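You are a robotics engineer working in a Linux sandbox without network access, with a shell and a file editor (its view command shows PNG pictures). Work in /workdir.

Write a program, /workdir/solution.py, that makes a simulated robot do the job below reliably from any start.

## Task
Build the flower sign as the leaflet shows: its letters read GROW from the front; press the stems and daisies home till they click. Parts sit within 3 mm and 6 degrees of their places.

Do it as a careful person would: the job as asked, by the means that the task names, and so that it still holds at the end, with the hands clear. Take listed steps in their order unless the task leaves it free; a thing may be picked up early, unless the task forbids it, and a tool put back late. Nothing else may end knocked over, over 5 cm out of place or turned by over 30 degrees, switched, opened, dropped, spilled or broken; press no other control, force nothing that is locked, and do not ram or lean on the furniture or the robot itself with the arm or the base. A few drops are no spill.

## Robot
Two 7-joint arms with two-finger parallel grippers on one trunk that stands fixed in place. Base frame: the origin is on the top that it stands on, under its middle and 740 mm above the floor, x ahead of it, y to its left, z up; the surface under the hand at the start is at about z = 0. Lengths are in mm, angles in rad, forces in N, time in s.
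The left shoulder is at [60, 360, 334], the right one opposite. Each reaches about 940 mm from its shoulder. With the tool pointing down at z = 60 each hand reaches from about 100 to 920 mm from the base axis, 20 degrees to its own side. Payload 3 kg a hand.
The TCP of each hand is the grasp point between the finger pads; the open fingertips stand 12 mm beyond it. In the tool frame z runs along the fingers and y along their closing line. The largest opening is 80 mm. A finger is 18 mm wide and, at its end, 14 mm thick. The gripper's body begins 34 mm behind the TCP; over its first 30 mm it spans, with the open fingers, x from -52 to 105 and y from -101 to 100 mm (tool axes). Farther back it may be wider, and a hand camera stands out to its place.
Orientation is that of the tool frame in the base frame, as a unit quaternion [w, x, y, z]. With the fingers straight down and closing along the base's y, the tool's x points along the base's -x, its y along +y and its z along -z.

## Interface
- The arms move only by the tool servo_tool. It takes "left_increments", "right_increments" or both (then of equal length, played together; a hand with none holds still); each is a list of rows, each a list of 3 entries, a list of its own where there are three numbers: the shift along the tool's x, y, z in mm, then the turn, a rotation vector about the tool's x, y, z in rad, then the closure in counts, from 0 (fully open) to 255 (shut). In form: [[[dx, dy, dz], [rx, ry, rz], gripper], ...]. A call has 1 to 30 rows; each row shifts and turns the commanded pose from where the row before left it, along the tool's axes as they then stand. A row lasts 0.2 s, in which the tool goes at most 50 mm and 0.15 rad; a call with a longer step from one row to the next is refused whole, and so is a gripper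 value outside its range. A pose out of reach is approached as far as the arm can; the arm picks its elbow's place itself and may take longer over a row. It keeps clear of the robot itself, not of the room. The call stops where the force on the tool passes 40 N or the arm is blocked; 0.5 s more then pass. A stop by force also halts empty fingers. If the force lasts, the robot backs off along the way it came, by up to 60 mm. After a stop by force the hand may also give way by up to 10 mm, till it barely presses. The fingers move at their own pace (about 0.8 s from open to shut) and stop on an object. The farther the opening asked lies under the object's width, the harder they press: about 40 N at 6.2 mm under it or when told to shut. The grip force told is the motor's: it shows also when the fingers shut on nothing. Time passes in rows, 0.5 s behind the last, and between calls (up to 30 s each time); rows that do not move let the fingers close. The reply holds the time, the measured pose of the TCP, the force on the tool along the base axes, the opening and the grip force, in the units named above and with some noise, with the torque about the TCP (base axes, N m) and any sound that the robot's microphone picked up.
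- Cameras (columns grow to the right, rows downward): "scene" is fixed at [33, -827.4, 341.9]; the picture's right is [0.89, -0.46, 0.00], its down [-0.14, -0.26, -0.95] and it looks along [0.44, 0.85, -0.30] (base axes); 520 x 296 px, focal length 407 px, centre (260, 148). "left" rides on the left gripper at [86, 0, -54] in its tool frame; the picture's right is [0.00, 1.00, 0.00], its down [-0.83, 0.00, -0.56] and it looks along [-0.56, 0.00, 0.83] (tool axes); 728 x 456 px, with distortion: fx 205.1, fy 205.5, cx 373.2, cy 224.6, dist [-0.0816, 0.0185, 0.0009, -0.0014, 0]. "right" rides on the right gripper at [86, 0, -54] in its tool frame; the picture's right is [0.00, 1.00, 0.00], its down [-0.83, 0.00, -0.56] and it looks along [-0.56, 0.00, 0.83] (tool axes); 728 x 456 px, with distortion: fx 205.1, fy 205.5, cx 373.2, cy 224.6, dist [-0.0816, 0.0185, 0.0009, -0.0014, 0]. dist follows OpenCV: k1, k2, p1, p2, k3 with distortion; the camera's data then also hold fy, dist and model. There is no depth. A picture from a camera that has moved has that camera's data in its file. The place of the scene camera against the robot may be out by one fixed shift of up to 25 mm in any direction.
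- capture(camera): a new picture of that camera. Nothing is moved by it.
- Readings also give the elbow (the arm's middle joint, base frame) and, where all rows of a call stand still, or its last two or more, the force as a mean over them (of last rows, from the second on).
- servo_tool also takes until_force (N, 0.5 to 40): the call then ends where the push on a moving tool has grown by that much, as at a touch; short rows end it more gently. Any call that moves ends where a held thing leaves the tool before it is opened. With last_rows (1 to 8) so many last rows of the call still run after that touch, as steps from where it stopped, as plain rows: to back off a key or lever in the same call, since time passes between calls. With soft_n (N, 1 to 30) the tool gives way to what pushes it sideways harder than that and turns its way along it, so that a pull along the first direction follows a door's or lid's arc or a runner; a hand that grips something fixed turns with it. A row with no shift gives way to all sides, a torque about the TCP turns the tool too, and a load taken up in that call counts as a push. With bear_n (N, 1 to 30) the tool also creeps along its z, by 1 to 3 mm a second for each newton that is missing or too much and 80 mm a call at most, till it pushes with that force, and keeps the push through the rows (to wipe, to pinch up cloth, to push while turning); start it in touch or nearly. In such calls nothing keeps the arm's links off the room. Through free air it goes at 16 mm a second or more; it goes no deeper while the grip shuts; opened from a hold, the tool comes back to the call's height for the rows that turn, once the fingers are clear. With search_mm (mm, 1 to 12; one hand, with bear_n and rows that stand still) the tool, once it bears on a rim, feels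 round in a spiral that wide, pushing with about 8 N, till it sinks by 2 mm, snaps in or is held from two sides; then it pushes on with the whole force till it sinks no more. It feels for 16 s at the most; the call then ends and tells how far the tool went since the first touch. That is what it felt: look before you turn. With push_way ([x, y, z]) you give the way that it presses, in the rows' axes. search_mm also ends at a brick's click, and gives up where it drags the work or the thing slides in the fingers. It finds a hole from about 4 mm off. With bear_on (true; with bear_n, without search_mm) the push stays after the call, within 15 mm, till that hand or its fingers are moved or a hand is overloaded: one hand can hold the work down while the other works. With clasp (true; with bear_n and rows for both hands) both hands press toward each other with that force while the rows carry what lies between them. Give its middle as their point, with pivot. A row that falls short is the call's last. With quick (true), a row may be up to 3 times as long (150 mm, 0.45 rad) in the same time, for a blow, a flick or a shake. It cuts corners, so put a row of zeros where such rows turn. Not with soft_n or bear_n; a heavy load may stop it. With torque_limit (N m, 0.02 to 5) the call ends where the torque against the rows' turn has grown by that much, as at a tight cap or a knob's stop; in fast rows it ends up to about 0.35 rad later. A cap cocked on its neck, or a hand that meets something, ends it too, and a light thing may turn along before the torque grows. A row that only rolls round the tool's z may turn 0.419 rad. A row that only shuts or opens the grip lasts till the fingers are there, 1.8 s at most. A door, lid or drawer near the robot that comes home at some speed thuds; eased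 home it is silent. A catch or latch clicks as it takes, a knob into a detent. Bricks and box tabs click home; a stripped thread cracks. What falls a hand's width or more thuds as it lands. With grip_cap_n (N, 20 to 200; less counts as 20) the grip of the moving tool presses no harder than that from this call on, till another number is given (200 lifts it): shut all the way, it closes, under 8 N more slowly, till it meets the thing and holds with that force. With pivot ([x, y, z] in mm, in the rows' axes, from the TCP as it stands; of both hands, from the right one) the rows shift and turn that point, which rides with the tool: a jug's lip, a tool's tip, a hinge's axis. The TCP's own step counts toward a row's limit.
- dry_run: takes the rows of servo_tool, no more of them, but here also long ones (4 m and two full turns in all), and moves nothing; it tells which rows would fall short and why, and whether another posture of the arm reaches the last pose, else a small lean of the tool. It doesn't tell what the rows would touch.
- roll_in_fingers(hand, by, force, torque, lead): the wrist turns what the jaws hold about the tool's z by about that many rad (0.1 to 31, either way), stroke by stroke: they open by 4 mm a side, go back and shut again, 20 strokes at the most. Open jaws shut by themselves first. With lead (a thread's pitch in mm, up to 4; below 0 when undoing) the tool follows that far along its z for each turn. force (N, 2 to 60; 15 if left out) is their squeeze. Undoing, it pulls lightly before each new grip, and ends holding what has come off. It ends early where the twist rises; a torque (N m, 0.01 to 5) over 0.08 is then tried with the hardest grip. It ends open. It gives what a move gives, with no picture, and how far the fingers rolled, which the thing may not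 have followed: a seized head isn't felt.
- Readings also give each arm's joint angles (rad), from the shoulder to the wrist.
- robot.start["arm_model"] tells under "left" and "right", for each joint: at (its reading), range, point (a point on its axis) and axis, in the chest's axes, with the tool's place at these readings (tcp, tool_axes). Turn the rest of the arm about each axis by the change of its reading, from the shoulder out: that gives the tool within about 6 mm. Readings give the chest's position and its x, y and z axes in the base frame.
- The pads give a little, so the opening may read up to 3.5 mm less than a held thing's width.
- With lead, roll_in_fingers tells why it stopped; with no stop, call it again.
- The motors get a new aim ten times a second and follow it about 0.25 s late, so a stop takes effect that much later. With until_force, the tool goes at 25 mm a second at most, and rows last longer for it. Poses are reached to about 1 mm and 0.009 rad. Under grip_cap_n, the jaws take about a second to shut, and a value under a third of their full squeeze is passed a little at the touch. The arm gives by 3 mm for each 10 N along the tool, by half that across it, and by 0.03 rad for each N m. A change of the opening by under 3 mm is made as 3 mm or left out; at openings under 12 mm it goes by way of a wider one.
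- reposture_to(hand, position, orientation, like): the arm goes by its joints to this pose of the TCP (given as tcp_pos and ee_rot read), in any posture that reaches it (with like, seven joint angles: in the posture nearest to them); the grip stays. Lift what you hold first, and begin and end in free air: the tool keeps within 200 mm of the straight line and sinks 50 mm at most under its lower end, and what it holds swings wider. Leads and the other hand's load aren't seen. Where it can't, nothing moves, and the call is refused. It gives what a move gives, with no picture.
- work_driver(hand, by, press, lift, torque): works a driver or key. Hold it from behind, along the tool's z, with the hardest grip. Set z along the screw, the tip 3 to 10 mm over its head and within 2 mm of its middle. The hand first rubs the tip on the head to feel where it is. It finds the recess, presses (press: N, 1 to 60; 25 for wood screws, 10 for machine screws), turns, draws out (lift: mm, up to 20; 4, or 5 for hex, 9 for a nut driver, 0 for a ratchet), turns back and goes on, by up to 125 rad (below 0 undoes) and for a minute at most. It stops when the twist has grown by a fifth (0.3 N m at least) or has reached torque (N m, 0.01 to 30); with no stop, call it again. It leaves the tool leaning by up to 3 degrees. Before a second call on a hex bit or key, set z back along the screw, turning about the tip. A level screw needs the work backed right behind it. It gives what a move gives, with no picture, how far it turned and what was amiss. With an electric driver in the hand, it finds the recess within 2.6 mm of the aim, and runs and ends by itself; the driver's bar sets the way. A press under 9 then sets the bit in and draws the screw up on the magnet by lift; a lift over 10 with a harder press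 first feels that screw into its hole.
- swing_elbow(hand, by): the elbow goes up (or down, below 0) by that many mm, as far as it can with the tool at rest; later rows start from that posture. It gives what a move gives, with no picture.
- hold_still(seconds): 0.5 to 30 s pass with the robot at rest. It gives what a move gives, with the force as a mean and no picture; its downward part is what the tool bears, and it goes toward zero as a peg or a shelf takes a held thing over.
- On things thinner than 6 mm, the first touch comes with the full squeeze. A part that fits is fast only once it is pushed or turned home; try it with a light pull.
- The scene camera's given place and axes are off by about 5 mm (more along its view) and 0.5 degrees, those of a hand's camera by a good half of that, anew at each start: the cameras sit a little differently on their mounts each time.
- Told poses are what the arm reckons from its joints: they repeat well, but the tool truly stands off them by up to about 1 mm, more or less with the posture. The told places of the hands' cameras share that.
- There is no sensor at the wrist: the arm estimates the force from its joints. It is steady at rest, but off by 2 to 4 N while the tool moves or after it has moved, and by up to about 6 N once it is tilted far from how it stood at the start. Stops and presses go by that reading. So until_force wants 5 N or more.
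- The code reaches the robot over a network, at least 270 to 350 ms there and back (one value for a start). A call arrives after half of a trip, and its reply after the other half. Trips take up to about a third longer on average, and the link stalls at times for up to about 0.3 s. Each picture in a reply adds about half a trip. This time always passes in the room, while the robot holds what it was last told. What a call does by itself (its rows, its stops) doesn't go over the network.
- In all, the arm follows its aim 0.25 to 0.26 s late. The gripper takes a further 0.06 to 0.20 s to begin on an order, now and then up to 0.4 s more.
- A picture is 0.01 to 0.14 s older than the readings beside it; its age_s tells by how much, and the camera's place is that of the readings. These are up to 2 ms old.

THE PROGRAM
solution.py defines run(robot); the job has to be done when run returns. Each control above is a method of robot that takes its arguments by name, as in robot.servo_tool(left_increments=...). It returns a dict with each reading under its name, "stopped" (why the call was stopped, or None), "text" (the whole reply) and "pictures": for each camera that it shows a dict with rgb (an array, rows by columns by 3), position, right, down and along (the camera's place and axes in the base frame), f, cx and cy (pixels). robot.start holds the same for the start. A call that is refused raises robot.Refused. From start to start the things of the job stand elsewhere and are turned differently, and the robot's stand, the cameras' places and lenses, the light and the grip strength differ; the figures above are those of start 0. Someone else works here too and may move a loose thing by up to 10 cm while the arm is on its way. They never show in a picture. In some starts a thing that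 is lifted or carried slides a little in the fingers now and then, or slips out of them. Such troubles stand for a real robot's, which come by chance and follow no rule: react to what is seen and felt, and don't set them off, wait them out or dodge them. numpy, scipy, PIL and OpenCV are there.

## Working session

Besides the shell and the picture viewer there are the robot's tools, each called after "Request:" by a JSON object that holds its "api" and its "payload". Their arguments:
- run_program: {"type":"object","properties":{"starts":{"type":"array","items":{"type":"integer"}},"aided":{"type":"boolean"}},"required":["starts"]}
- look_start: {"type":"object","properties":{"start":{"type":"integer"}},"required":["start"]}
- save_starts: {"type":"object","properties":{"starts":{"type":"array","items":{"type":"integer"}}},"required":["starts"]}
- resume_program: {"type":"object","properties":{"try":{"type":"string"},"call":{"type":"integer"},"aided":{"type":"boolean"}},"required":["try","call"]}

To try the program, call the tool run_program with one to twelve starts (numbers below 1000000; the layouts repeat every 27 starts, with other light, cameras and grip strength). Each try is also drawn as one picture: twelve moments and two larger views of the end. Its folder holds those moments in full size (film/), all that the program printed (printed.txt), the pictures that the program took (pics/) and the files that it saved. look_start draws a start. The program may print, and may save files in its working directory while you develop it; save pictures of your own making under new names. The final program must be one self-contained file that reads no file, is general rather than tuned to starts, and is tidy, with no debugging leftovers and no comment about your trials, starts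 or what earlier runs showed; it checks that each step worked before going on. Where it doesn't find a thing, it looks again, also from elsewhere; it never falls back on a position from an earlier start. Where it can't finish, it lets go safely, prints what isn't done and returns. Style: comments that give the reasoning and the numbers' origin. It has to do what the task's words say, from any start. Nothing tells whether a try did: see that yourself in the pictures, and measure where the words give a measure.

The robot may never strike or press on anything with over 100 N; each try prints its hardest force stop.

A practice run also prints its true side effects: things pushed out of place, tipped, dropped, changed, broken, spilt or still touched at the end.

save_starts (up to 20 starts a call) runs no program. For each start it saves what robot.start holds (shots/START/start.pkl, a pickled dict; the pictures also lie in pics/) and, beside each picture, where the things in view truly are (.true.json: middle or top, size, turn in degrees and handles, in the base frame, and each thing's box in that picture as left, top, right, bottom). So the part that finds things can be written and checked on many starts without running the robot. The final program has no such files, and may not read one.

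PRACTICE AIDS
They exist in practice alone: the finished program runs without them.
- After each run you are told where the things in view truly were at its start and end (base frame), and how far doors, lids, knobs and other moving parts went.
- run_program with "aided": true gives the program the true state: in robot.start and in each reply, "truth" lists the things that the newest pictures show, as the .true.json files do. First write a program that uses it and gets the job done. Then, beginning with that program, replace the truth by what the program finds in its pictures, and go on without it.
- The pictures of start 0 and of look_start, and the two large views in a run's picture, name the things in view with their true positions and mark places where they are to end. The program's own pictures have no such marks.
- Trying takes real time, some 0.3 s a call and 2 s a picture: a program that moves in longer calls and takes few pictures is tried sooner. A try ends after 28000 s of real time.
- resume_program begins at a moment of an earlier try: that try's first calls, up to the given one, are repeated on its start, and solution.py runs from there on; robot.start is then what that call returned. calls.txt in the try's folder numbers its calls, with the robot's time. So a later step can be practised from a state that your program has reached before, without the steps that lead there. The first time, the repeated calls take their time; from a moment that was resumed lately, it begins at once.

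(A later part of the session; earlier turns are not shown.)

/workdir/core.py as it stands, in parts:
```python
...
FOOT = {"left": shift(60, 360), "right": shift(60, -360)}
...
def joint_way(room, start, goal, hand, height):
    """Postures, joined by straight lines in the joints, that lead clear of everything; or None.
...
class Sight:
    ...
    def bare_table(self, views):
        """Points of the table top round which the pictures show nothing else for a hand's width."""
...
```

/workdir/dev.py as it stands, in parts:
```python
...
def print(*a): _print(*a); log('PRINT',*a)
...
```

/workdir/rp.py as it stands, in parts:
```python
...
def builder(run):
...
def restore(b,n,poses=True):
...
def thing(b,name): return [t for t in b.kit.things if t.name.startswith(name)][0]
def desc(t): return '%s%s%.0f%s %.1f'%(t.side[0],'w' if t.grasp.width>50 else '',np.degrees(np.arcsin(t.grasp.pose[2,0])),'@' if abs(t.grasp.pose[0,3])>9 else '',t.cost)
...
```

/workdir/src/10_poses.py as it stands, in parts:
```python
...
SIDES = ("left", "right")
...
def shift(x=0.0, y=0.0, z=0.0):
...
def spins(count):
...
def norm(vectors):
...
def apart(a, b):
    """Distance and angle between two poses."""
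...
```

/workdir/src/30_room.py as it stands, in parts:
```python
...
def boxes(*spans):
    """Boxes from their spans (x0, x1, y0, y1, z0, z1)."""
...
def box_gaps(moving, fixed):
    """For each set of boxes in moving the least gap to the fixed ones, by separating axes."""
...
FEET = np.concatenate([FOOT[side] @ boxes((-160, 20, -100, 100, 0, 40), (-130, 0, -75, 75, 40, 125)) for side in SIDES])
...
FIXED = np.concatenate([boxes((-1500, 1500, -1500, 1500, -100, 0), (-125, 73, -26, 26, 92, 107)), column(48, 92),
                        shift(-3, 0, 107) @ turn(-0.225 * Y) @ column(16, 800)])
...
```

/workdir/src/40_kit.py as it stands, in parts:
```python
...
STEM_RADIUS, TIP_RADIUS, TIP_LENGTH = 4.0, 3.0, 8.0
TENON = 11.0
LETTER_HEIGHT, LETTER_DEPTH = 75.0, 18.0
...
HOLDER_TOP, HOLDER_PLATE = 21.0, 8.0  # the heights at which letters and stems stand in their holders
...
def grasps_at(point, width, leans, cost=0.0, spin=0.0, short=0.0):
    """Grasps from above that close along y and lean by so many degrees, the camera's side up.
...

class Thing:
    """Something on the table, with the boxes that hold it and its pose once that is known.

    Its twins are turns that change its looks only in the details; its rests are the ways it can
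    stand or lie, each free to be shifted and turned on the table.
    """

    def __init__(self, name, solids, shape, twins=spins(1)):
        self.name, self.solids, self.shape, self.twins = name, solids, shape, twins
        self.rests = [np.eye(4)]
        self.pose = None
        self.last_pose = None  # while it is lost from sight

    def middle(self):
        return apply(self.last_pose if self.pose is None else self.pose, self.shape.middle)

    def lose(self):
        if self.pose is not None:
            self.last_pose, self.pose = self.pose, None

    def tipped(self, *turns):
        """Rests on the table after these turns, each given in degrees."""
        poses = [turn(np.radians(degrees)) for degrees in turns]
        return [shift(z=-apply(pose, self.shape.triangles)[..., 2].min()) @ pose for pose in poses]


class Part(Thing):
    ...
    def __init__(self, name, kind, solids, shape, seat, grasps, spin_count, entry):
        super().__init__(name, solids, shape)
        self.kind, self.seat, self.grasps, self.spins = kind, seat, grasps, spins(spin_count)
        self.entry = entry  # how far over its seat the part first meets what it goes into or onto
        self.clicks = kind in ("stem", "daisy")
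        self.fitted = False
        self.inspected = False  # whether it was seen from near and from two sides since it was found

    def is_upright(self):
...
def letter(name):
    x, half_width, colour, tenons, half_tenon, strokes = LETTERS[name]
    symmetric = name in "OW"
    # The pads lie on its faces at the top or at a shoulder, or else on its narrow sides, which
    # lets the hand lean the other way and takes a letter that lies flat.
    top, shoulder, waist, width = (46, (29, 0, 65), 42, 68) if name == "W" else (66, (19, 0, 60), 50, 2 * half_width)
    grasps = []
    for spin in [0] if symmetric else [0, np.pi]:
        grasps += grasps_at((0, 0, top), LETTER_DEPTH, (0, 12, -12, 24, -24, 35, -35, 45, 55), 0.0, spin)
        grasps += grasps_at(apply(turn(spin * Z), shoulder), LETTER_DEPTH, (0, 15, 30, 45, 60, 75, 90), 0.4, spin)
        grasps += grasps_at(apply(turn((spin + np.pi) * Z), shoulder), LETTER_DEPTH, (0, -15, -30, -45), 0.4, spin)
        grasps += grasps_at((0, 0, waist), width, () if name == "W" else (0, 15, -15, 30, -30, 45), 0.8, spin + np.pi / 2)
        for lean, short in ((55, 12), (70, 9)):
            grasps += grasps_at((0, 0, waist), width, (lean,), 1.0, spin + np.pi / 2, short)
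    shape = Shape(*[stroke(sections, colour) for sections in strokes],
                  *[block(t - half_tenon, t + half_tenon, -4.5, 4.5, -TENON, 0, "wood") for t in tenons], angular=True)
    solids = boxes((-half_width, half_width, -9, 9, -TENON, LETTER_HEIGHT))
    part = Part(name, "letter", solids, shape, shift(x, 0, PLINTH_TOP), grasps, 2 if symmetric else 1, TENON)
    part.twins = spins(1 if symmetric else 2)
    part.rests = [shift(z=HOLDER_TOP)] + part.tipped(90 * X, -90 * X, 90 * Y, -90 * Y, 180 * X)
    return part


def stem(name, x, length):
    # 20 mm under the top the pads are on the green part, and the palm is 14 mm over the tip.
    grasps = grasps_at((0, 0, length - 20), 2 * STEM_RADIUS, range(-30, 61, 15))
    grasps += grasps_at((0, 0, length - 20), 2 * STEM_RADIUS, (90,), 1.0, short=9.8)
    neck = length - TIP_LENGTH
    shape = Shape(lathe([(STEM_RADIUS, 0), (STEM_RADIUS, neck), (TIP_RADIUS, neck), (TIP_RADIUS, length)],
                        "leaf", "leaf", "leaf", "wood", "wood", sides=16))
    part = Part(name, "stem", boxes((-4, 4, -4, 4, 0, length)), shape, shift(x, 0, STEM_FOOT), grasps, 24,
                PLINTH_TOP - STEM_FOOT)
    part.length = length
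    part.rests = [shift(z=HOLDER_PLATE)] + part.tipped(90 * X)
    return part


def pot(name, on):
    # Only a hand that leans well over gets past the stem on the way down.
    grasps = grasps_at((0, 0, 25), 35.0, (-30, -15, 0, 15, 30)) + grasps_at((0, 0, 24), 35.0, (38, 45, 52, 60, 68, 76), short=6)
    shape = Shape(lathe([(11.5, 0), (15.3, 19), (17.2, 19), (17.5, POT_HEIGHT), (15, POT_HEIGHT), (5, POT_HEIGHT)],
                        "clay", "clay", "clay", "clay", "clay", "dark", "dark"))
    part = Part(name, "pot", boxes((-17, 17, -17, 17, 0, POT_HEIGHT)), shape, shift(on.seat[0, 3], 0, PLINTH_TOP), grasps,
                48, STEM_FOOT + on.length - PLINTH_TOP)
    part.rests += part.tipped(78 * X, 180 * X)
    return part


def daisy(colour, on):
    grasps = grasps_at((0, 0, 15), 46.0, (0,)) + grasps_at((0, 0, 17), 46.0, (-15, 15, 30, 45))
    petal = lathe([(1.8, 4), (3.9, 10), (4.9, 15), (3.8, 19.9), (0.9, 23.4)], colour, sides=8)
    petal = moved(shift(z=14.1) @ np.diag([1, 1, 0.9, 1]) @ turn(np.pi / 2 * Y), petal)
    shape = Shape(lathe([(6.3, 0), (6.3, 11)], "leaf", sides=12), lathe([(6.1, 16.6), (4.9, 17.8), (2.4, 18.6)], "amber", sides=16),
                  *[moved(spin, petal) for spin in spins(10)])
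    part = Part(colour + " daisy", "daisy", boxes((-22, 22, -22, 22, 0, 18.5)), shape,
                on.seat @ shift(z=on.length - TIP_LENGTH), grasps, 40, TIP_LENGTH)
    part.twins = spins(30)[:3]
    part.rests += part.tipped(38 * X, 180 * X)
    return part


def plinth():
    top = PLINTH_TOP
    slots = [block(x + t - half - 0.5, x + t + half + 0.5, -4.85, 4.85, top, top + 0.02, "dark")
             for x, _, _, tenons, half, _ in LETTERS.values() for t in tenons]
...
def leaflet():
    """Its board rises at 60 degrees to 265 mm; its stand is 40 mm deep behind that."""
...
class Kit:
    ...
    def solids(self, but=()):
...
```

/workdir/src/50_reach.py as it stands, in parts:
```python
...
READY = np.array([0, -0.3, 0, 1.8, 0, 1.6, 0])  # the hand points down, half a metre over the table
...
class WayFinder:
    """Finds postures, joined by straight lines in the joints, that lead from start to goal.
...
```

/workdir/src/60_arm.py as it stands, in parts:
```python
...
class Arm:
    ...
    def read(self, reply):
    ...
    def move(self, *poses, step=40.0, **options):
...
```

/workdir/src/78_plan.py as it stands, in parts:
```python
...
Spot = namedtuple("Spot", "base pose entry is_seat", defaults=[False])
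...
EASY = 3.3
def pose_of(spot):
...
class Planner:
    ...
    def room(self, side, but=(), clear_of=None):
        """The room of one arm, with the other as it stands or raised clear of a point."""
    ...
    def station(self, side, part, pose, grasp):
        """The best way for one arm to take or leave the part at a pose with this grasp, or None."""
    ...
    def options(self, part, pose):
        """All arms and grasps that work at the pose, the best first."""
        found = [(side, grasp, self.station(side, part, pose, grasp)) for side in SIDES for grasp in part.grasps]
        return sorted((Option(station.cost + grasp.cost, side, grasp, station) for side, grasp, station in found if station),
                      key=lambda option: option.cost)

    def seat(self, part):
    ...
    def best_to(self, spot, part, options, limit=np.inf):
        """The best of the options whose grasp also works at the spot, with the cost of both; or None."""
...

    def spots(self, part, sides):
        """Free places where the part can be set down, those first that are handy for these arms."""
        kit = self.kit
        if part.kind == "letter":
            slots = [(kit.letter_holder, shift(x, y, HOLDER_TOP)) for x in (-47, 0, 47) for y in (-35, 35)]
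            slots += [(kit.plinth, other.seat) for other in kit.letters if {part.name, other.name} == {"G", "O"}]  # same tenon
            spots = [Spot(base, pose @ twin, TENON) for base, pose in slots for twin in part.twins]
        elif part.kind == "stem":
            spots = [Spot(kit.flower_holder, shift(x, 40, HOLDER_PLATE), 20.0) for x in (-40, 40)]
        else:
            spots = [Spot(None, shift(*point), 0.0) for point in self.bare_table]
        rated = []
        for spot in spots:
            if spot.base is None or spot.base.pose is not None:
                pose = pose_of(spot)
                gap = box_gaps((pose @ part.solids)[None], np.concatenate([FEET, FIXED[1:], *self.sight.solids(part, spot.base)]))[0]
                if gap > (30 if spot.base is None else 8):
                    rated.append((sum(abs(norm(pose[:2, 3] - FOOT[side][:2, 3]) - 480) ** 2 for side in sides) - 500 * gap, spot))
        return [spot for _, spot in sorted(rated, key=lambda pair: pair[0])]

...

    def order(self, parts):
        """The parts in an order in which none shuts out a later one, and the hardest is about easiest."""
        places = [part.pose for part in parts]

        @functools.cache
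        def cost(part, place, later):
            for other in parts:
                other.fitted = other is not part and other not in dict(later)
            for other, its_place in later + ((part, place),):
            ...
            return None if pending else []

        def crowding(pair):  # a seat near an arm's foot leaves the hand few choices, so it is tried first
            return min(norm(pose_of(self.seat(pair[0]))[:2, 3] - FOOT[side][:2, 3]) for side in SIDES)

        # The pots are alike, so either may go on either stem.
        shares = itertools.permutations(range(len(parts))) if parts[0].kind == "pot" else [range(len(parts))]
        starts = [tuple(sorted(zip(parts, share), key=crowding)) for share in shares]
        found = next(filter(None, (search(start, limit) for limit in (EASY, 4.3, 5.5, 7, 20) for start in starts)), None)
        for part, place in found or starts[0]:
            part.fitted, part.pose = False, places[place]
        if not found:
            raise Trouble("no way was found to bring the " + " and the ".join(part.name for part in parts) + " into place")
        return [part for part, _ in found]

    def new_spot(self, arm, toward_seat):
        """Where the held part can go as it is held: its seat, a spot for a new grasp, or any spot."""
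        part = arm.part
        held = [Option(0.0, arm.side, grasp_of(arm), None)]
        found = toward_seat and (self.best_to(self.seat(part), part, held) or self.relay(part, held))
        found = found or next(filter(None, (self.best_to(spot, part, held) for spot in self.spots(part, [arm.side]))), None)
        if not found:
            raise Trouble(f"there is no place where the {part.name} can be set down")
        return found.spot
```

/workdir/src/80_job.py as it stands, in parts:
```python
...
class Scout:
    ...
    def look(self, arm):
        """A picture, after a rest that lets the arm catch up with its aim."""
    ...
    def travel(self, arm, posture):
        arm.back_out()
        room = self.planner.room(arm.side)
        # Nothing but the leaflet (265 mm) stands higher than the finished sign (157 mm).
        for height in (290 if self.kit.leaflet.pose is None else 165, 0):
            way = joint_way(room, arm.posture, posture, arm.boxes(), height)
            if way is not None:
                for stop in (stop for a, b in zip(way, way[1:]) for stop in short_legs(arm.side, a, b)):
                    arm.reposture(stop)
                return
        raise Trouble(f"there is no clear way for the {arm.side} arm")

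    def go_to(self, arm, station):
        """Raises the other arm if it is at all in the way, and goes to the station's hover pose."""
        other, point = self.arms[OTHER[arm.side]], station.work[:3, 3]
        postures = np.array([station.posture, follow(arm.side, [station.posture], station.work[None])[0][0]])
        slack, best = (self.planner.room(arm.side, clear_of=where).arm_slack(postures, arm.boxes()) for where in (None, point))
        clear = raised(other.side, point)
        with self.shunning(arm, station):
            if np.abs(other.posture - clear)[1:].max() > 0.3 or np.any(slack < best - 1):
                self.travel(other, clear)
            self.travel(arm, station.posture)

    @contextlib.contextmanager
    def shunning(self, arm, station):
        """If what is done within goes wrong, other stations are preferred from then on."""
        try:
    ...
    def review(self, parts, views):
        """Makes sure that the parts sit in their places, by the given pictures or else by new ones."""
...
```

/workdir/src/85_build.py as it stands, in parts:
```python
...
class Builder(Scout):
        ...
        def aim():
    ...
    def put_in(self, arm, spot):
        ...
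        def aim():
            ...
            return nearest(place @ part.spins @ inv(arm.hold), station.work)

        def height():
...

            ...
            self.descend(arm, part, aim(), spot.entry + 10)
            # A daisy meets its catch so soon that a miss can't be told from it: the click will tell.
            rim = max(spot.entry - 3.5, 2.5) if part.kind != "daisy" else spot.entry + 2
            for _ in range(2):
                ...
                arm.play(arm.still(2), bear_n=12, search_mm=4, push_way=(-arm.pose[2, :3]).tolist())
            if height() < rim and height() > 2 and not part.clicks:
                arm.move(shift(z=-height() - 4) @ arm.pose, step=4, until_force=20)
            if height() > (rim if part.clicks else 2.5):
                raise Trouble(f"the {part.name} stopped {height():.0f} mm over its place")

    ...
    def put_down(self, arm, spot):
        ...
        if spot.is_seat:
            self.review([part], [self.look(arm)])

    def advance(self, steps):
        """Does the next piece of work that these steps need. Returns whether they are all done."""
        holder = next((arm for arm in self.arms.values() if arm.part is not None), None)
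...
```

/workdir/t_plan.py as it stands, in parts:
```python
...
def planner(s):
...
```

```bash
cd /workdir; python3 - <<'EOF'
def sub(f,a,b,n=1):
    s=open(f).read(); assert a in s,(f,a); open(f,'w').write(s.replace(a,b,n))
f='src/40_kit.py'
sub(f,'''class Thing:
''','''def grasps_lying(point, width, depth, spins_of_hand=(0.0,)):
    """Grasps for a part that lies on its side, with the point that deep over what it lies on.

    The fingers come square to it or tilted, and their corners (12 mm on, 10 aside) keep 2 mm clear.
    Those that lean toward the part's top are best for standing it up again.
    """
    grasps = []
    for tilt, way, spin in itertools.product((-45, -35, -20, 0, 20, 40), (1, -1), spins_of_hand):
        short = 12 + 10 * np.tan(np.radians(abs(tilt))) - (depth - 2) / np.cos(np.radians(tilt))
        grasps += grasps_at(point, width, [way * (90 + tilt)], 1.2 + tilt / 90 + 0.4 * (way < 0), spin, max(short, 0))
    return grasps


class Thing:
''')
sub(f,'''        self.entry = entry ''','''        self.odd_grasps = []  # more grasps, for when it has fallen over
        self.lays = []  # ways to lay it on the table from which it can be stood up
        self.entry = entry ''')
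sub(f,'''    # The pads lie on its faces at the top or at a shoulder, or else on its narrow sides, which
    # lets the hand lean the other way and takes a letter that lies flat.
    top, shoulder, waist, width = (46, (29, 0, 65), 42, 68) if name == "W" else (66, (19, 0, 60), 50, 2 * half_width)
    grasps = []
    for spin in [0] if symmetric else [0, np.pi]:''','''    # The pads lie on its faces at the top or at a shoulder, or else on its narrow sides, which
    # lets the hand lean the other way and takes a letter that lies flat.
    top, shoulder = (46, (29, 0, 65)) if name == "W" else (66, (19, 0, 60))
    facings, grasps = np.array([0] if symmetric else [0, np.pi]), []
    for spin in facings:''')
sub(f,'''        grasps += grasps_at((0, 0, waist), width, () if name == "W" else (0, 15, -15, 30, -30, 45), 0.8, spin + np.pi / 2)
        for lean, short in ((55, 12), (70, 9)):
            grasps += grasps_at((0, 0, waist), width, (lean,), 1.0, spin + np.pi / 2, short)
''','''        if name != "W":
            grasps += grasps_at((0, 0, 50), 2 * half_width, (0, 15, -15, 30, -30, 45, 55), 0.8, spin + np.pi / 2)
''')
sub(f,'''    part.rests = [shift(z=HOLDER_TOP)] + part.tipped(90 * X, -90 * X, 90 * Y, -90 * Y, 180 * X)
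''','''    part.lays = part.tipped(90 * X, -90 * X)
    part.rests = [shift(z=HOLDER_TOP)] + part.lays + part.tipped(90 * Y, -90 * Y, 180 * X)
    for z in {"R": (6, 42, 56), "W": (12, 27, 42, 54)}.get(name, (20, 32, 44, 56)):  # where both sides bear on the pads
        width = 53 + z / 3 if name == "W" else 2 * half_width
        part.odd_grasps += grasps_lying((0, 0, z), width, LETTER_DEPTH / 2, facings + np.pi / 2)
''')
sub(f,'''    grasps += grasps_at((0, 0, length - 20), 2 * STEM_RADIUS, (90,), 1.0, short=9.8)
''','')
sub(f,'''    part.rests = [shift(z=HOLDER_PLATE)] + part.tipped(90 * X)
''','''    part.lays = part.tipped(90 * X)
    part.rests = [shift(z=HOLDER_PLATE)] + part.lays
    for z in np.linspace(length - 20, 20, 4):
        part.odd_grasps += grasps_lying((0, 0, z), 2 * STEM_RADIUS, STEM_RADIUS)
''')
sub(f,'''    part.rests += part.tipped(78 * X, 180 * X)
''','''    part.lays = part.tipped(78 * X)
    part.rests += part.lays + part.tipped(180 * X)
    part.odd_grasps = grasps_lying((0, 0, 23), 35.0, 12) + grasps_at((0, 0, 14), 35.0, (128, 140, 180, -150), 1.5, short=6)
''')
sub(f,'''    part.rests += part.tipped(38 * X, 180 * X)
''','''    part.rests += part.tipped(38 * X, 180 * X)
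    # One that lies on its face is taken by its cup, and let go on its rim so that it tips back onto the cup.
    part.lays = [shift(z=up) @ lay for up in (0, 12, 24) for lay in part.tipped(38 * X, 55 * X, 70 * X)]
    part.odd_grasps = grasps_at((0, 0, 15), 46.0, (-60, -45, -30, 60, 75, 90), 1.0, short=4)
    for lean in (130, 145, 160, 180, -160, -148):
        part.odd_grasps += grasps_at((0, 0, 3), 12.6, [lean], 1.5, short=12 + (10 * abs(np.sin(np.radians(lean))) - 6) / -np.cos(np.radians(lean)))
''')
f='src/78_plan.py'
sub(f,'''        found = [(side, grasp, self.station(side, part, pose, grasp)) for side in SIDES for grasp in part.grasps]
''','''        grasps = part.grasps if pose[2, 2] > np.cos(0.15) else part.grasps + part.odd_grasps
        found = [(side, grasp, self.station(side, part, pose, grasp)) for side in SIDES for grasp in grasps]
''')
s=open(f).read(); i=s.index('    def spots('); j=s.index('    def order(')
s=s[:i]+'''    def handiest(self, spots, part, sides):
        """The free ones of the spots, those first that are open and at a good reach for these arms."""
        rated = []
        for spot in spots:
            pose = pose_of(spot)
            gap = box_gaps((pose @ part.solids)[None], np.concatenate([FEET, FIXED[1:], *self.sight.solids(part, spot.base)]))[0]
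            if gap > (30 if spot.base is None else 8):
                rated.append((sum((norm(pose[:2, 3] - FOOT[side][:2, 3]) - 480) ** 2 for side in sides) - 500 * gap, spot))
        return [spot for _, spot in sorted(rated, key=lambda pair: pair[0])]

    def table_spots(self, part, sides, poses, count):
        """The poses at so many places on the bare table that lie well apart."""
        chosen = []
        for spot in self.handiest([Spot(None, shift(*point), 0.0) for point in self.bare_table], part, sides):
            if len(chosen) < count and all(apart(spot.pose, other)[0] > 90 for other in chosen):
                chosen.append(spot.pose)
        return [Spot(None, place @ pose, 0.0) for place in chosen for pose in poses]

    def spots(self, part, sides):
        """Free places where the part can be stood, the best first."""
        kit = self.kit
        if part.kind == "letter":
            slots = [(kit.letter_holder, shift(x, y, HOLDER_TOP)) for x in (-47, 0, 47) for y in (-35, 35)]
            slots += [(kit.plinth, other.seat) for other in kit.letters if {part.name, other.name} == {"G", "O"}]  # same tenon
            slots = [Spot(base, pose @ twin, TENON) for base, pose in slots for twin in part.twins]
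        else:
            slots = [Spot(kit.flower_holder, shift(x, 40, HOLDER_PLATE), 20.0) for x in (-40, 40) if part.kind == "stem"]
        slots = self.handiest([slot for slot in slots if slot.base.pose is not None], part, sides)
        if part.kind == "letter":  # at a pinch it stands on its tenons
            return slots + self.table_spots(part, sides, shift(z=TENON) @ spins(6), 3)
        return slots if part.kind == "stem" else self.table_spots(part, sides, spins(1), 12)

    def relay(self, part, takes, limit=np.inf):
        """The best of the takes to a spot from which a new grasp gets the part to its seat; or None."""
        leaves, best = takes and self.options(part, pose_of(self.seat(part))), None
        for spot in self.spots(part, (takes[0].side, leaves[0].side)) if leaves else []:
            trouble = 3.0 if spot.base is None and part.kind == "letter" else 1.0
            second = self.best_to(spot, part, leaves[:10], limit - trouble)
            first = second and self.best_to(spot, part, takes[:16], limit - trouble)
            if first:
                limit = max(first.cost, second.cost) + trouble
                best = first._replace(cost=limit)
                if limit < EASY + 1:
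                    break
        return best

    def lay_down(self, part, takes):
        """The best of the takes to lay a fallen part on the open table, where there is room for a better grasp."""
        for lay in part.lays if takes else []:
            for spot in self.table_spots(part, SIDES, spins(4) @ lay, 3):
                found = self.best_to(spot, part, takes[:16])
                if found:
                    return found._replace(cost=found.cost + 5)
        return None

    def take(self, part):
        """The best way to take a part toward its seat, or None."""
        takes = self.options(part, part.pose)
        direct = self.best_to(self.seat(part), part, takes)
        if direct and direct.cost < EASY + 1:
            return direct
        return self.relay(part, takes, direct.cost if direct else np.inf) or direct or (None if part.is_upright() else self.lay_down(part, takes))

'''+s[j:]
s=s.replace('''        found = found or next(filter(None, (self.best_to(spot, part, held) for spot in self.spots(part, [arm.side]))), None)
''','''        found = found or next(filter(None, (self.best_to(spot, part, held) for spot in self.spots(part, [arm.side]))), None)
        found = found or self.lay_down(part, held)
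''').replace('(EASY, 4.3, 5.5, 7, 20)','(EASY, 4.3, 5.5, 7, 10, 100)')
open(f,'w').write(s)
f='src/80_job.py'
sub(f,'''        room = self.planner.room(arm.side)
        # Nothing but the leaflet (265 mm) stands higher than the finished sign (157 mm).
        for height in (290 if self.kit.leaflet.pose is None else 165, 0):
            way = joint_way(room, arm.posture, posture, arm.boxes(), height)
''','''        # Nothing but the leaflet (265 mm) stands higher than the finished sign (157 mm).
        height = 290 if self.kit.leaflet.pose is None else 165
        for height, berth, effort in ((height, 20, 200), (height, 0, 1000), (0, 0, 1000)):
            way = WayFinder(self.planner.room(arm.side), arm.posture, posture, arm.boxes(), height, berth).way(effort)
''')
sub(f,'''                self.travel(other, clear)
''','''                try:
                    self.travel(other, clear)
                except Trouble:  # this arm may itself be in the way of that
                    self.travel(arm, READY)
                    self.travel(other, clear)
''')
f='src/85_build.py'
sub(f,'''            # A daisy meets''','''            if spot.base is None:
                arm.move(shift(z=-5) @ aim(), step=4, until_force=7)
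                return
            # A daisy meets''')
sub(f,'''            if height() < rim and height() > 2 and not part.clicks:
                arm.move(shift(z=-height() - 4) @ arm.pose, step=4, until_force=20)
            if height() > (rim if part.clicks else 2.5):''','''            if 2.5 < height() < rim and not part.clicks:
                arm.move(shift(z=-height() - 4) @ arm.pose, step=4, until_force=20)
            if height() > (rim if part.clicks else 3.5):''')
sub(f,'''            self.review([part], [self.look(arm)])
''','''            self.review([part], [self.look(arm)])
        elif not part.is_upright():
            part.lose()  # it may have rolled or tipped
''')
EOF
cat > t36.py <<'EOF'
from rp import *
b=builder('022_start27'); V=[restore(b,n) for n in range(6)]; v=restore(b,25); R=thing(b,'R'); P=b.planner; P.bare_table=b.sight.bare_table(V)
t=time.time(); takes=P.options(R,R.pose); print('takes',[desc(t) for t in takes],time.time()-t)
for n in range(4):
    t=time.time(); k=P.take(R); print(desc(k),k.grasp.pose[:3,3],k.spot.base and k.spot.base.name,k.spot.pose[:3,3],k.spot.pose[2,2],'%.1fs'%(time.time()-t)); R.pose=pose_of(k.spot)
    if k.spot.is_seat: break
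EOF
OMP_NUM_THREADS=1 python3 t36.py
```

```text
takes ['rw90 2.0', 'rw90 2.0', 'rw-90 2.3', 'rw-90 2.3', 'rw55 2.4', 'rw-55 2.7', 'lw55 3.4', 'lw-55 3.7'] 0.3197448253631592
rw55 7.3 [ 0.    8.57 12.  ] None [ 520. -520.   11.] 1.0 1.9s
r0 0.1 [ 0.  0. 66.] plinth [-40.5   0.   28. ] 1.0 0.7s
```

```bash
cd /workdir; ls; wc -l src/*.py dev.py; cat build.sh lg.sh
```

```text
C.pkl
__pycache__
bd.py
build.sh
cal0.pkl
cal0.py
cols.pkl
core.py
data.py
dev.py
devlog.py
e1.py
e2.py
e3.py
e3lib.py
e4.py
e5.py
e6.py
e7.py
e8.py
e9.py
geo.py
guard.pkl
kin.py
lg.sh
lib0.py
mk.sh
mont.py
o1.txt
o2.txt
pics
r1.pkl
r2.pkl
rp.py
runs
shots
sl.sh
solution.py
src
src_bak1
start0
t1.py
t10.py
t11.py
t12.py
t13.py
t14.py
t15.py
t16.py
t17.py
t18.py
t19.py
t2.py
t20.py
t21.py
t22.py
t23.py
t24.py
t25.py
t26.py
t27.py
t28.py
t29.py
t3.py
t30.py
t31.py
t32.py
t33.py
t34.py
t35.py
t36.py
t4.py
t5.py
t6.py
t7.py
t8.py
t9.py
t_dbg.py
t_guard.py
t_guard2.py
t_guard3.py
t_guard4.py
t_guard5.py
t_ik.py
t_legs.py
t_ov.py
t_plan.py
t_reach.py
t_ref.py
tab.py
tab2.py
truthkit.py
v
w1.pkl
w2.pkl
    92 src/10_poses.py
    96 src/20_kinematics.py
   120 src/30_room.py
   115 src/35_shapes.py
   221 src/40_kit.py
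   148 src/50_reach.py
   112 src/60_arm.py
   160 src/65_view.py
   154 src/70_fit.py
    76 src/72_search.py
   183 src/75_sight.py
   221 src/78_plan.py
   159 src/80_job.py
   187 src/85_build.py
    88 dev.py
  2132 total
#!/bin/bash
# usage: build.sh [tail files]
cd /workdir; cat src/[0-9]*.py "$@" > solution.py; python3 -m py_compile solution.py && wc -l solution.py
#!/bin/bash
# usage: lg.sh run [sed range] ; compact log
sed 's/ q \[[^]]*\]//; s/_increments//; s/until_force/uf/; s/{.every row is in reach.: ..}/ok/' /workdir/runs/$1/log.txt | sed -n "${2:-1,\$}p" | cut -c1-${3:-200}
```

```bash
cd /workdir; cat src/80_job.py
```

```text
# --------------------------------------------------------------------------------------------
# Getting about and looking round.
# --------------------------------------------------------------------------------------------

# Where a camera looks straight down from, with y on its arm's side. The first set covers all
# that the arms reach; the second shows what stood behind something in the first.
SURVEYS = [((140, 680, 480), (380, 450, 500), (380, 100, 500)), ((330, 720, 460), (540, 280, 460), (250, 30, 460))]
LOOKING_DOWN = turn(np.pi * unit(X + Y))


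class Scout:
    def __init__(self, robot):
        self.robot, self.kit = robot, Kit()
        self.arms = {side: Arm(robot, side) for side in SIDES}
        self.sight = Sight(self.kit, list(self.arms.values()))
        self.planner = Planner(self.kit, self.arms, self.sight)

    def look(self, arm):
        """A picture, after a rest that lets the arm catch up with its aim."""
        arm.read(self.robot.hold_still(seconds=0.5))
        return View(self.robot.capture(camera=arm.side)["pictures"][arm.side], arm, self.sight.arms)

    def travel(self, arm, posture):
        arm.back_out()
        # Nothing but the leaflet (265 mm) stands higher than the finished sign (157 mm).
        height = 290 if self.kit.leaflet.pose is None else 165
        for height, berth, effort in ((height, 20, 200), (height, 0, 1000), (0, 0, 1000)):
            way = WayFinder(self.planner.room(arm.side), arm.posture, posture, arm.boxes(), height, berth).way(effort)
            if way is not None:
                for stop in (stop for a, b in zip(way, way[1:]) for stop in short_legs(arm.side, a, b)):
                    arm.reposture(stop)
                return
        raise Trouble(f"there is no clear way for the {arm.side} arm")

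    def go_to(self, arm, station):
        """Raises the other arm if it is at all in the way, and goes to the station's hover pose."""
        other, point = self.arms[OTHER[arm.side]], station.work[:3, 3]
        postures = np.array([station.posture, follow(arm.side, [station.posture], station.work[None])[0][0]])
        slack, best = (self.planner.room(arm.side, clear_of=where).arm_slack(postures, arm.boxes()) for where in (None, point))
        clear = raised(other.side, point)
        with self.shunning(arm, station):
            if np.abs(other.posture - clear)[1:].max() > 0.3 or np.any(slack < best - 1):
                try:
                    self.travel(other, clear)
                except Trouble:  # this arm may itself be in the way of that
                    self.travel(arm, READY)
                    self.travel(other, clear)
            self.travel(arm, station.posture)

    @contextlib.contextmanager
    def shunning(self, arm, station):
        """If what is done within goes wrong, other stations are preferred from then on."""
        try:
            yield
        except Trouble:
            self.planner.shunned[arm.side].append(station)
            raise

    def survey(self, eyes):
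        views = []
        for arm, (x, y, z) in itertools.product(self.arms.values(), eyes):
            foot = FOOT[arm.side][:3, 3]
            eye = np.array([x, y * np.sign(foot[1]), z])
            outward = np.arctan2(eye[1] - foot[1], eye[0] - foot[0])  # the fingers then hide the far side only
            asides = np.array([0, -0.3, 0.3])
            tools = np.array([on_table(*eye[:2], outward + aside, z) for aside in asides]) @ LOOKING_DOWN @ inv(arm.mount)
            station = best_station(self.planner.room(arm.side, clear_of=eye), tools, tools, np.abs(asides), arm.boxes(), NO_LOAD, arm.posture)
            if station and arm.part is None:
                self.go_to(arm, station)
                arm.grip(80)
                views.append(self.look(arm))
        return views

    def views_of(self, thing, point, distance, best_way):
        """Pictures of a point, each from a new side and about along or against the best way."""
        taken = []

        def dislike(ways):
            return 3 * (1 - np.abs(ways @ best_way)) + sum(np.interp(ways @ way, (0.6, 1), (0, 4)) for way in taken)

        for _ in range(4):
            option = self.planner.viewpoint(thing, point, distance, dislike)
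            if option:
                self.go_to(self.arms[option.side], option.station)
                view = self.look(self.arms[option.side])
                taken.append(view.pose[:3, 2])
                yield view

    def get_overview(self):
        """Finds where the cameras sit and where everything stands."""
        for arm in self.arms.values():
            arm.move(shift(z=420 - arm.pose[2, 3]) @ arm.pose)
        views = []
        for eyes in SURVEYS:
            if any(thing.pose is None for thing in self.kit.things):
                views += self.survey(eyes)
                if self.kit.plinth.pose is not None or self.sight.calibrate(views):
                    self.sight.find_lost(views)
        if self.kit.plinth.pose is None:
            raise Trouble("the plinth was not found")
        self.planner.unseen, self.planner.bare_table = [], self.sight.bare_table(views)

    def find_again(self, needed):
        """Looks for needed things that were lost: round their last place, and then all over."""
        def take_in(views):
            self.sight.lose_moved(views)
            self.sight.find_lost(views)

        for thing in needed:
            if thing.pose is None and thing.last_pose is not None:
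                take_in(list(itertools.islice(self.views_of(thing, thing.middle(), 330, Z), 2)))
        for eyes in SURVEYS:
            if any(thing.pose is None for thing in needed):
                take_in(self.survey(eyes))
        for thing in needed:
            if thing.pose is None:
                raise Trouble(f"the {thing.name} was not found")

    def inspect(self, part):
        """A closer look, to tell which way a G or an R faces or how a tipped part lies."""
        views = []
        for view in self.views_of(part, part.middle(), 220, part.pose[:3, 1] if part.kind == "letter" else np.zeros(3)):
            views.append(view)
            if part.is_upright():
                second, best = sorted((self.sight.fit(part, part.pose @ twin, views, RESTING, NEAR_REACHES) for twin in part.twins),
                                      key=lambda found: found.match)
                if best.match > max(CLEARLY_FOUND, 1.25 * second.match):
                    break
            else:
                best = best_of([self.sight.fit(part, part.pose @ twin, views, ANYHOW, NEAR_REACHES) for twin in part.twins]
                               + [self.sight.find(part, views, part.middle(), 30)] * (len(views) > 1))
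                if len(views) > 1:
                    break
        if not views or best.match < FOUND:
            part.lose()
            raise Trouble(f"the {part.name} does not show at its place")
        part.pose, part.inspected = best.pose, True

    def review(self, parts, views):
        """Makes sure that the parts sit in their places, by the given pictures or else by new ones."""
        plinth = self.kit.plinth
        doubted = [part for part in parts if not (views and self.sight.shows_seated(part, views))]
        if doubted:
            middle = np.mean([apply(plinth.pose @ part.seat, part.shape.middle) for part in doubted], axis=0)
            for view in self.views_of(doubted[0], middle, 260, plinth.pose[:3, 1]):
                self.sight.confirm(plinth, view)
                views = views + [view]
                doubted = [part for part in doubted if not self.sight.shows_seated(part, [view])]
                if not doubted:
                    break
        # What was felt to go home is taken again only if it is plainly seen elsewhere.
        for part in doubted:
            found = best_of([self.sight.fit_at_seat(part, views), self.sight.find(part, views, middle, 300)])
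            if found.match > CLEARLY_FOUND and not self.sight.is_seated(part, found.pose):
                part.fitted, part.pose, part.inspected = False, found.pose, False
                raise Trouble(f"the {part.name} shows out of its place")
        return doubted
```

```bash
cd /workdir; cat src/85_build.py
```

```text
# --------------------------------------------------------------------------------------------
# The job.
# --------------------------------------------------------------------------------------------

class Builder(Scout):
    def __init__(self, robot):
        super().__init__(robot)
        self.queue = []  # the order in which the parts of the present step are fitted
        self.misses = 0  # how often the part now held has failed to go in
        self.unconfirmed = []  # parts that were felt to go home but did not show there

    def come_over(self, arm, station, opening):
        """Goes to the hover pose of a station, where fingers with this opening have room."""
        if arm.part is None and opening < arm.opening:
            arm.back_out()
            arm.grip(opening)
        self.go_to(arm, station)
        if arm.part is None:
            arm.grip(opening)
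        arm.way_out = opening, arm.pose[2, 3]

    def descend(self, arm, part, work, height):
        """Goes down from the hover pose to that height over the work, if the whole way is free."""
        opening, top = arm.way_out
        way = [shift(z=up) @ work for up in np.linspace(top - work[2, 3], 0, 8)]
        if self.planner.room(arm.side, but=[part]).hand_gap(way, hand_boxes(opening)).min() < 0.3:
            raise Trouble(f"the hand has too little room with the {part.name}")
        if not arm.can_move(way[0], work):
            raise Trouble(f"the {arm.side} arm does not get down there with the {part.name}")
        arm.glide(way[0], shift(z=height) @ work)

    def take_up(self, part, take):
        arm, grasp, station = self.arms[take.side], take.grasp, take.station

        def aim():
            self.sight.confirm(part, self.look(arm))
            return nearest(part.levelled(part.pose) @ part.spins @ grasp.pose, station.work)

        self.come_over(arm, station, opening_for(grasp))
        with self.shunning(arm, station):
            self.descend(arm, part, aim(), 25)
            arm.glide(aim())
            work = aim()
            if apart(arm.pose, work)[0] > 1.5:
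                arm.glide(work)
            arm.grip(0)
            # The pads give, so the opening reads up to 3.5 mm less than the width.
            if not -5 < arm.opening - grasp.width < 2.5:
                part.lose()
                raise Trouble(f"the fingers closed to {arm.opening:.0f} mm on the {part.name}, not to {grasp.width:.0f}")
        # The pads centre and square the part; along them it stays as it was seen.
        arm.hold = twisted(twist_of(inv(arm.pose) @ work) * [1, 0, 1, 0, 1, 0]) @ inv(grasp.pose)
        arm.part, arm.clicked, self.misses = part, False, 0
        arm.back_out()

    def put_in(self, arm, spot):
        """Brings the held part down to a spot, as far as a light push takes it."""
        part = arm.part
        station = self.planner.station(arm.side, part, pose_of(spot), grasp_of(arm))
        if station is None:
            raise Trouble(f"the {arm.side} arm cannot put the {part.name} down as it holds it")

        def aim():
            view, place = self.look(arm), spot.pose
            self.sight.measure_hold(arm, view)
            if spot.base is not None:
                self.sight.confirm(spot.base, view)
                place = self.sight.from_here(spot.base, view) @ spot.pose
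                place = on_table(*place[:2, 3], heading(place), place[2, 3])
            return nearest(place @ part.spins @ inv(arm.hold), station.work)

        def height():
            return arm.pose[2, 3] - work[2, 3]

        self.come_over(arm, station, opening_for(grasp_of(arm)))
        with self.shunning(arm, station):
            self.descend(arm, part, aim(), spot.entry + 10)
            if spot.base is None:
                arm.move(shift(z=-5) @ aim(), step=4, until_force=7)
                return
            # A daisy meets its catch so soon that a miss can't be told from it: the click will tell.
            rim = max(spot.entry - 3.5, 2.5) if part.kind != "daisy" else spot.entry + 2
            for _ in range(2):
                work = aim()
                arm.glide(shift(z=spot.entry + 4) @ work)
                arm.move(shift(z=spot.entry + 1) @ work, shift(z=-1.5) @ work, step=4, until_force=13)
                if height() < rim:
                    break
                arm.move(shift(z=3) @ arm.pose)
            else:
                arm.play(arm.still(2), bear_n=12, search_mm=4, push_way=(-arm.pose[2, :3]).tolist())
            if 2.5 < height() < rim and not part.clicks:
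                arm.move(shift(z=-height() - 4) @ arm.pose, step=4, until_force=20)
            if height() > (rim if part.clicks else 3.5):
                raise Trouble(f"the {part.name} stopped {height():.0f} mm over its place")

    def press_home(self, arm):
        # Push fits take up to 30 N; the arm gives 3 mm for each 10 N, so the aim lies well below.
        for force in (22, 34):
            if not arm.clicked:
                arm.move(shift(z=-12) @ arm.pose, step=1.5, until_force=force)
        if not arm.clicked:
            raise Trouble(f"the {arm.part.name} did not click")

    def put_down(self, arm, spot):
        part = arm.part
        self.misses += 1
        arm.clicked = False
        self.put_in(arm, spot)
        if spot.is_seat and part.clicks:
            self.press_home(arm)
        arm.give_up_part()
        part.pose, part.fitted = nearest(pose_of(spot) @ part.spins, part.pose), spot.is_seat
        arm.back_out()
        if spot.is_seat:
            self.review([part], [self.look(arm)])
        elif not part.is_upright():
            part.lose()  # it may have rolled or tipped

    def advance(self, steps):
        """Does the next piece of work that these steps need. Returns whether they are all done."""
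        holder = next((arm for arm in self.arms.values() if arm.part is not None), None)
        if holder:
            self.find_again([self.kit.plinth])
            self.put_down(holder, self.planner.new_spot(holder, toward_seat=self.misses < 3))
            return False
        self.find_again([self.kit.plinth])
        pending = next(filter(None, ([part for part in step if not part.fitted] for step in steps)), None)
        if pending is None:
            self.unconfirmed = self.review(sum(steps, []), [])
            return True
        self.find_again([thing for thing in self.kit.things if thing.last_pose is not None and thing.pose is None] + pending)
        for part in pending:
            if not part.clicks and self.sight.is_seated(part, part.pose):
                part.fitted = True
                return False
            if not part.inspected and (part.name in ("G", "R") or not part.is_upright()):
                self.inspect(part)
        self.queue = [part for part in self.queue if not part.fitted] or self.planner.order(pending)
        take = self.planner.take(self.queue[0])
        if take is None:
            raise Trouble(f"no way was found to take the {self.queue[0].name}")
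        self.take_up(self.queue[0], take)
        self.put_down(self.arms[take.side], take.spot)
        return False

    def build(self):
        self.get_overview()
        for count, step in enumerate(self.kit.steps, 1):
            for _ in range(2 * len(step) + 10):
                try:
                    if self.advance(self.kit.steps[:count]):
                        break
                except (Trouble, self.robot.Refused) as trouble:
                    print("Setback:", trouble)
                    self.queue = []
            else:
                raise Trouble("there were too many setbacks")

    def clear_away(self):
        """Sets down what is still held, and raises both arms clear of everything."""
        for arm in self.arms.values():
            with contextlib.suppress(Trouble, self.robot.Refused):
                if arm.part is not None:
                    self.put_down(arm, self.planner.new_spot(arm, toward_seat=False))
            with contextlib.suppress(Trouble, self.robot.Refused):
                if arm.part is not None:  # no proper spot: straight down till it rests on something
                    arm.way_out = opening_for(grasp_of(arm)), arm.pose[2, 3]
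                    arm.move(shift(z=-arm.pose[2, 3]) @ arm.pose, step=20, until_force=7)
                    arm.give_up_part()
            arm.back_out()
        for arm in self.arms.values():
            with contextlib.suppress(Trouble, self.robot.Refused):
                self.travel(arm, raised(arm.side, FOOT[arm.side][:3, 3] + X))


def run(robot):
    builder = Builder(robot)
    try:
        builder.build()
    except (Trouble, robot.Refused) as trouble:
        print("Giving up:", trouble)
    builder.clear_away()
    missing = [part.name for part in builder.kit.parts if not part.fitted]
    print("Not in place: " + ", ".join(missing) if missing else "The sign is built.")
    if builder.unconfirmed:
        print("Felt to go home, but not seen there:", ", ".join(part.name for part in builder.unconfirmed))
```

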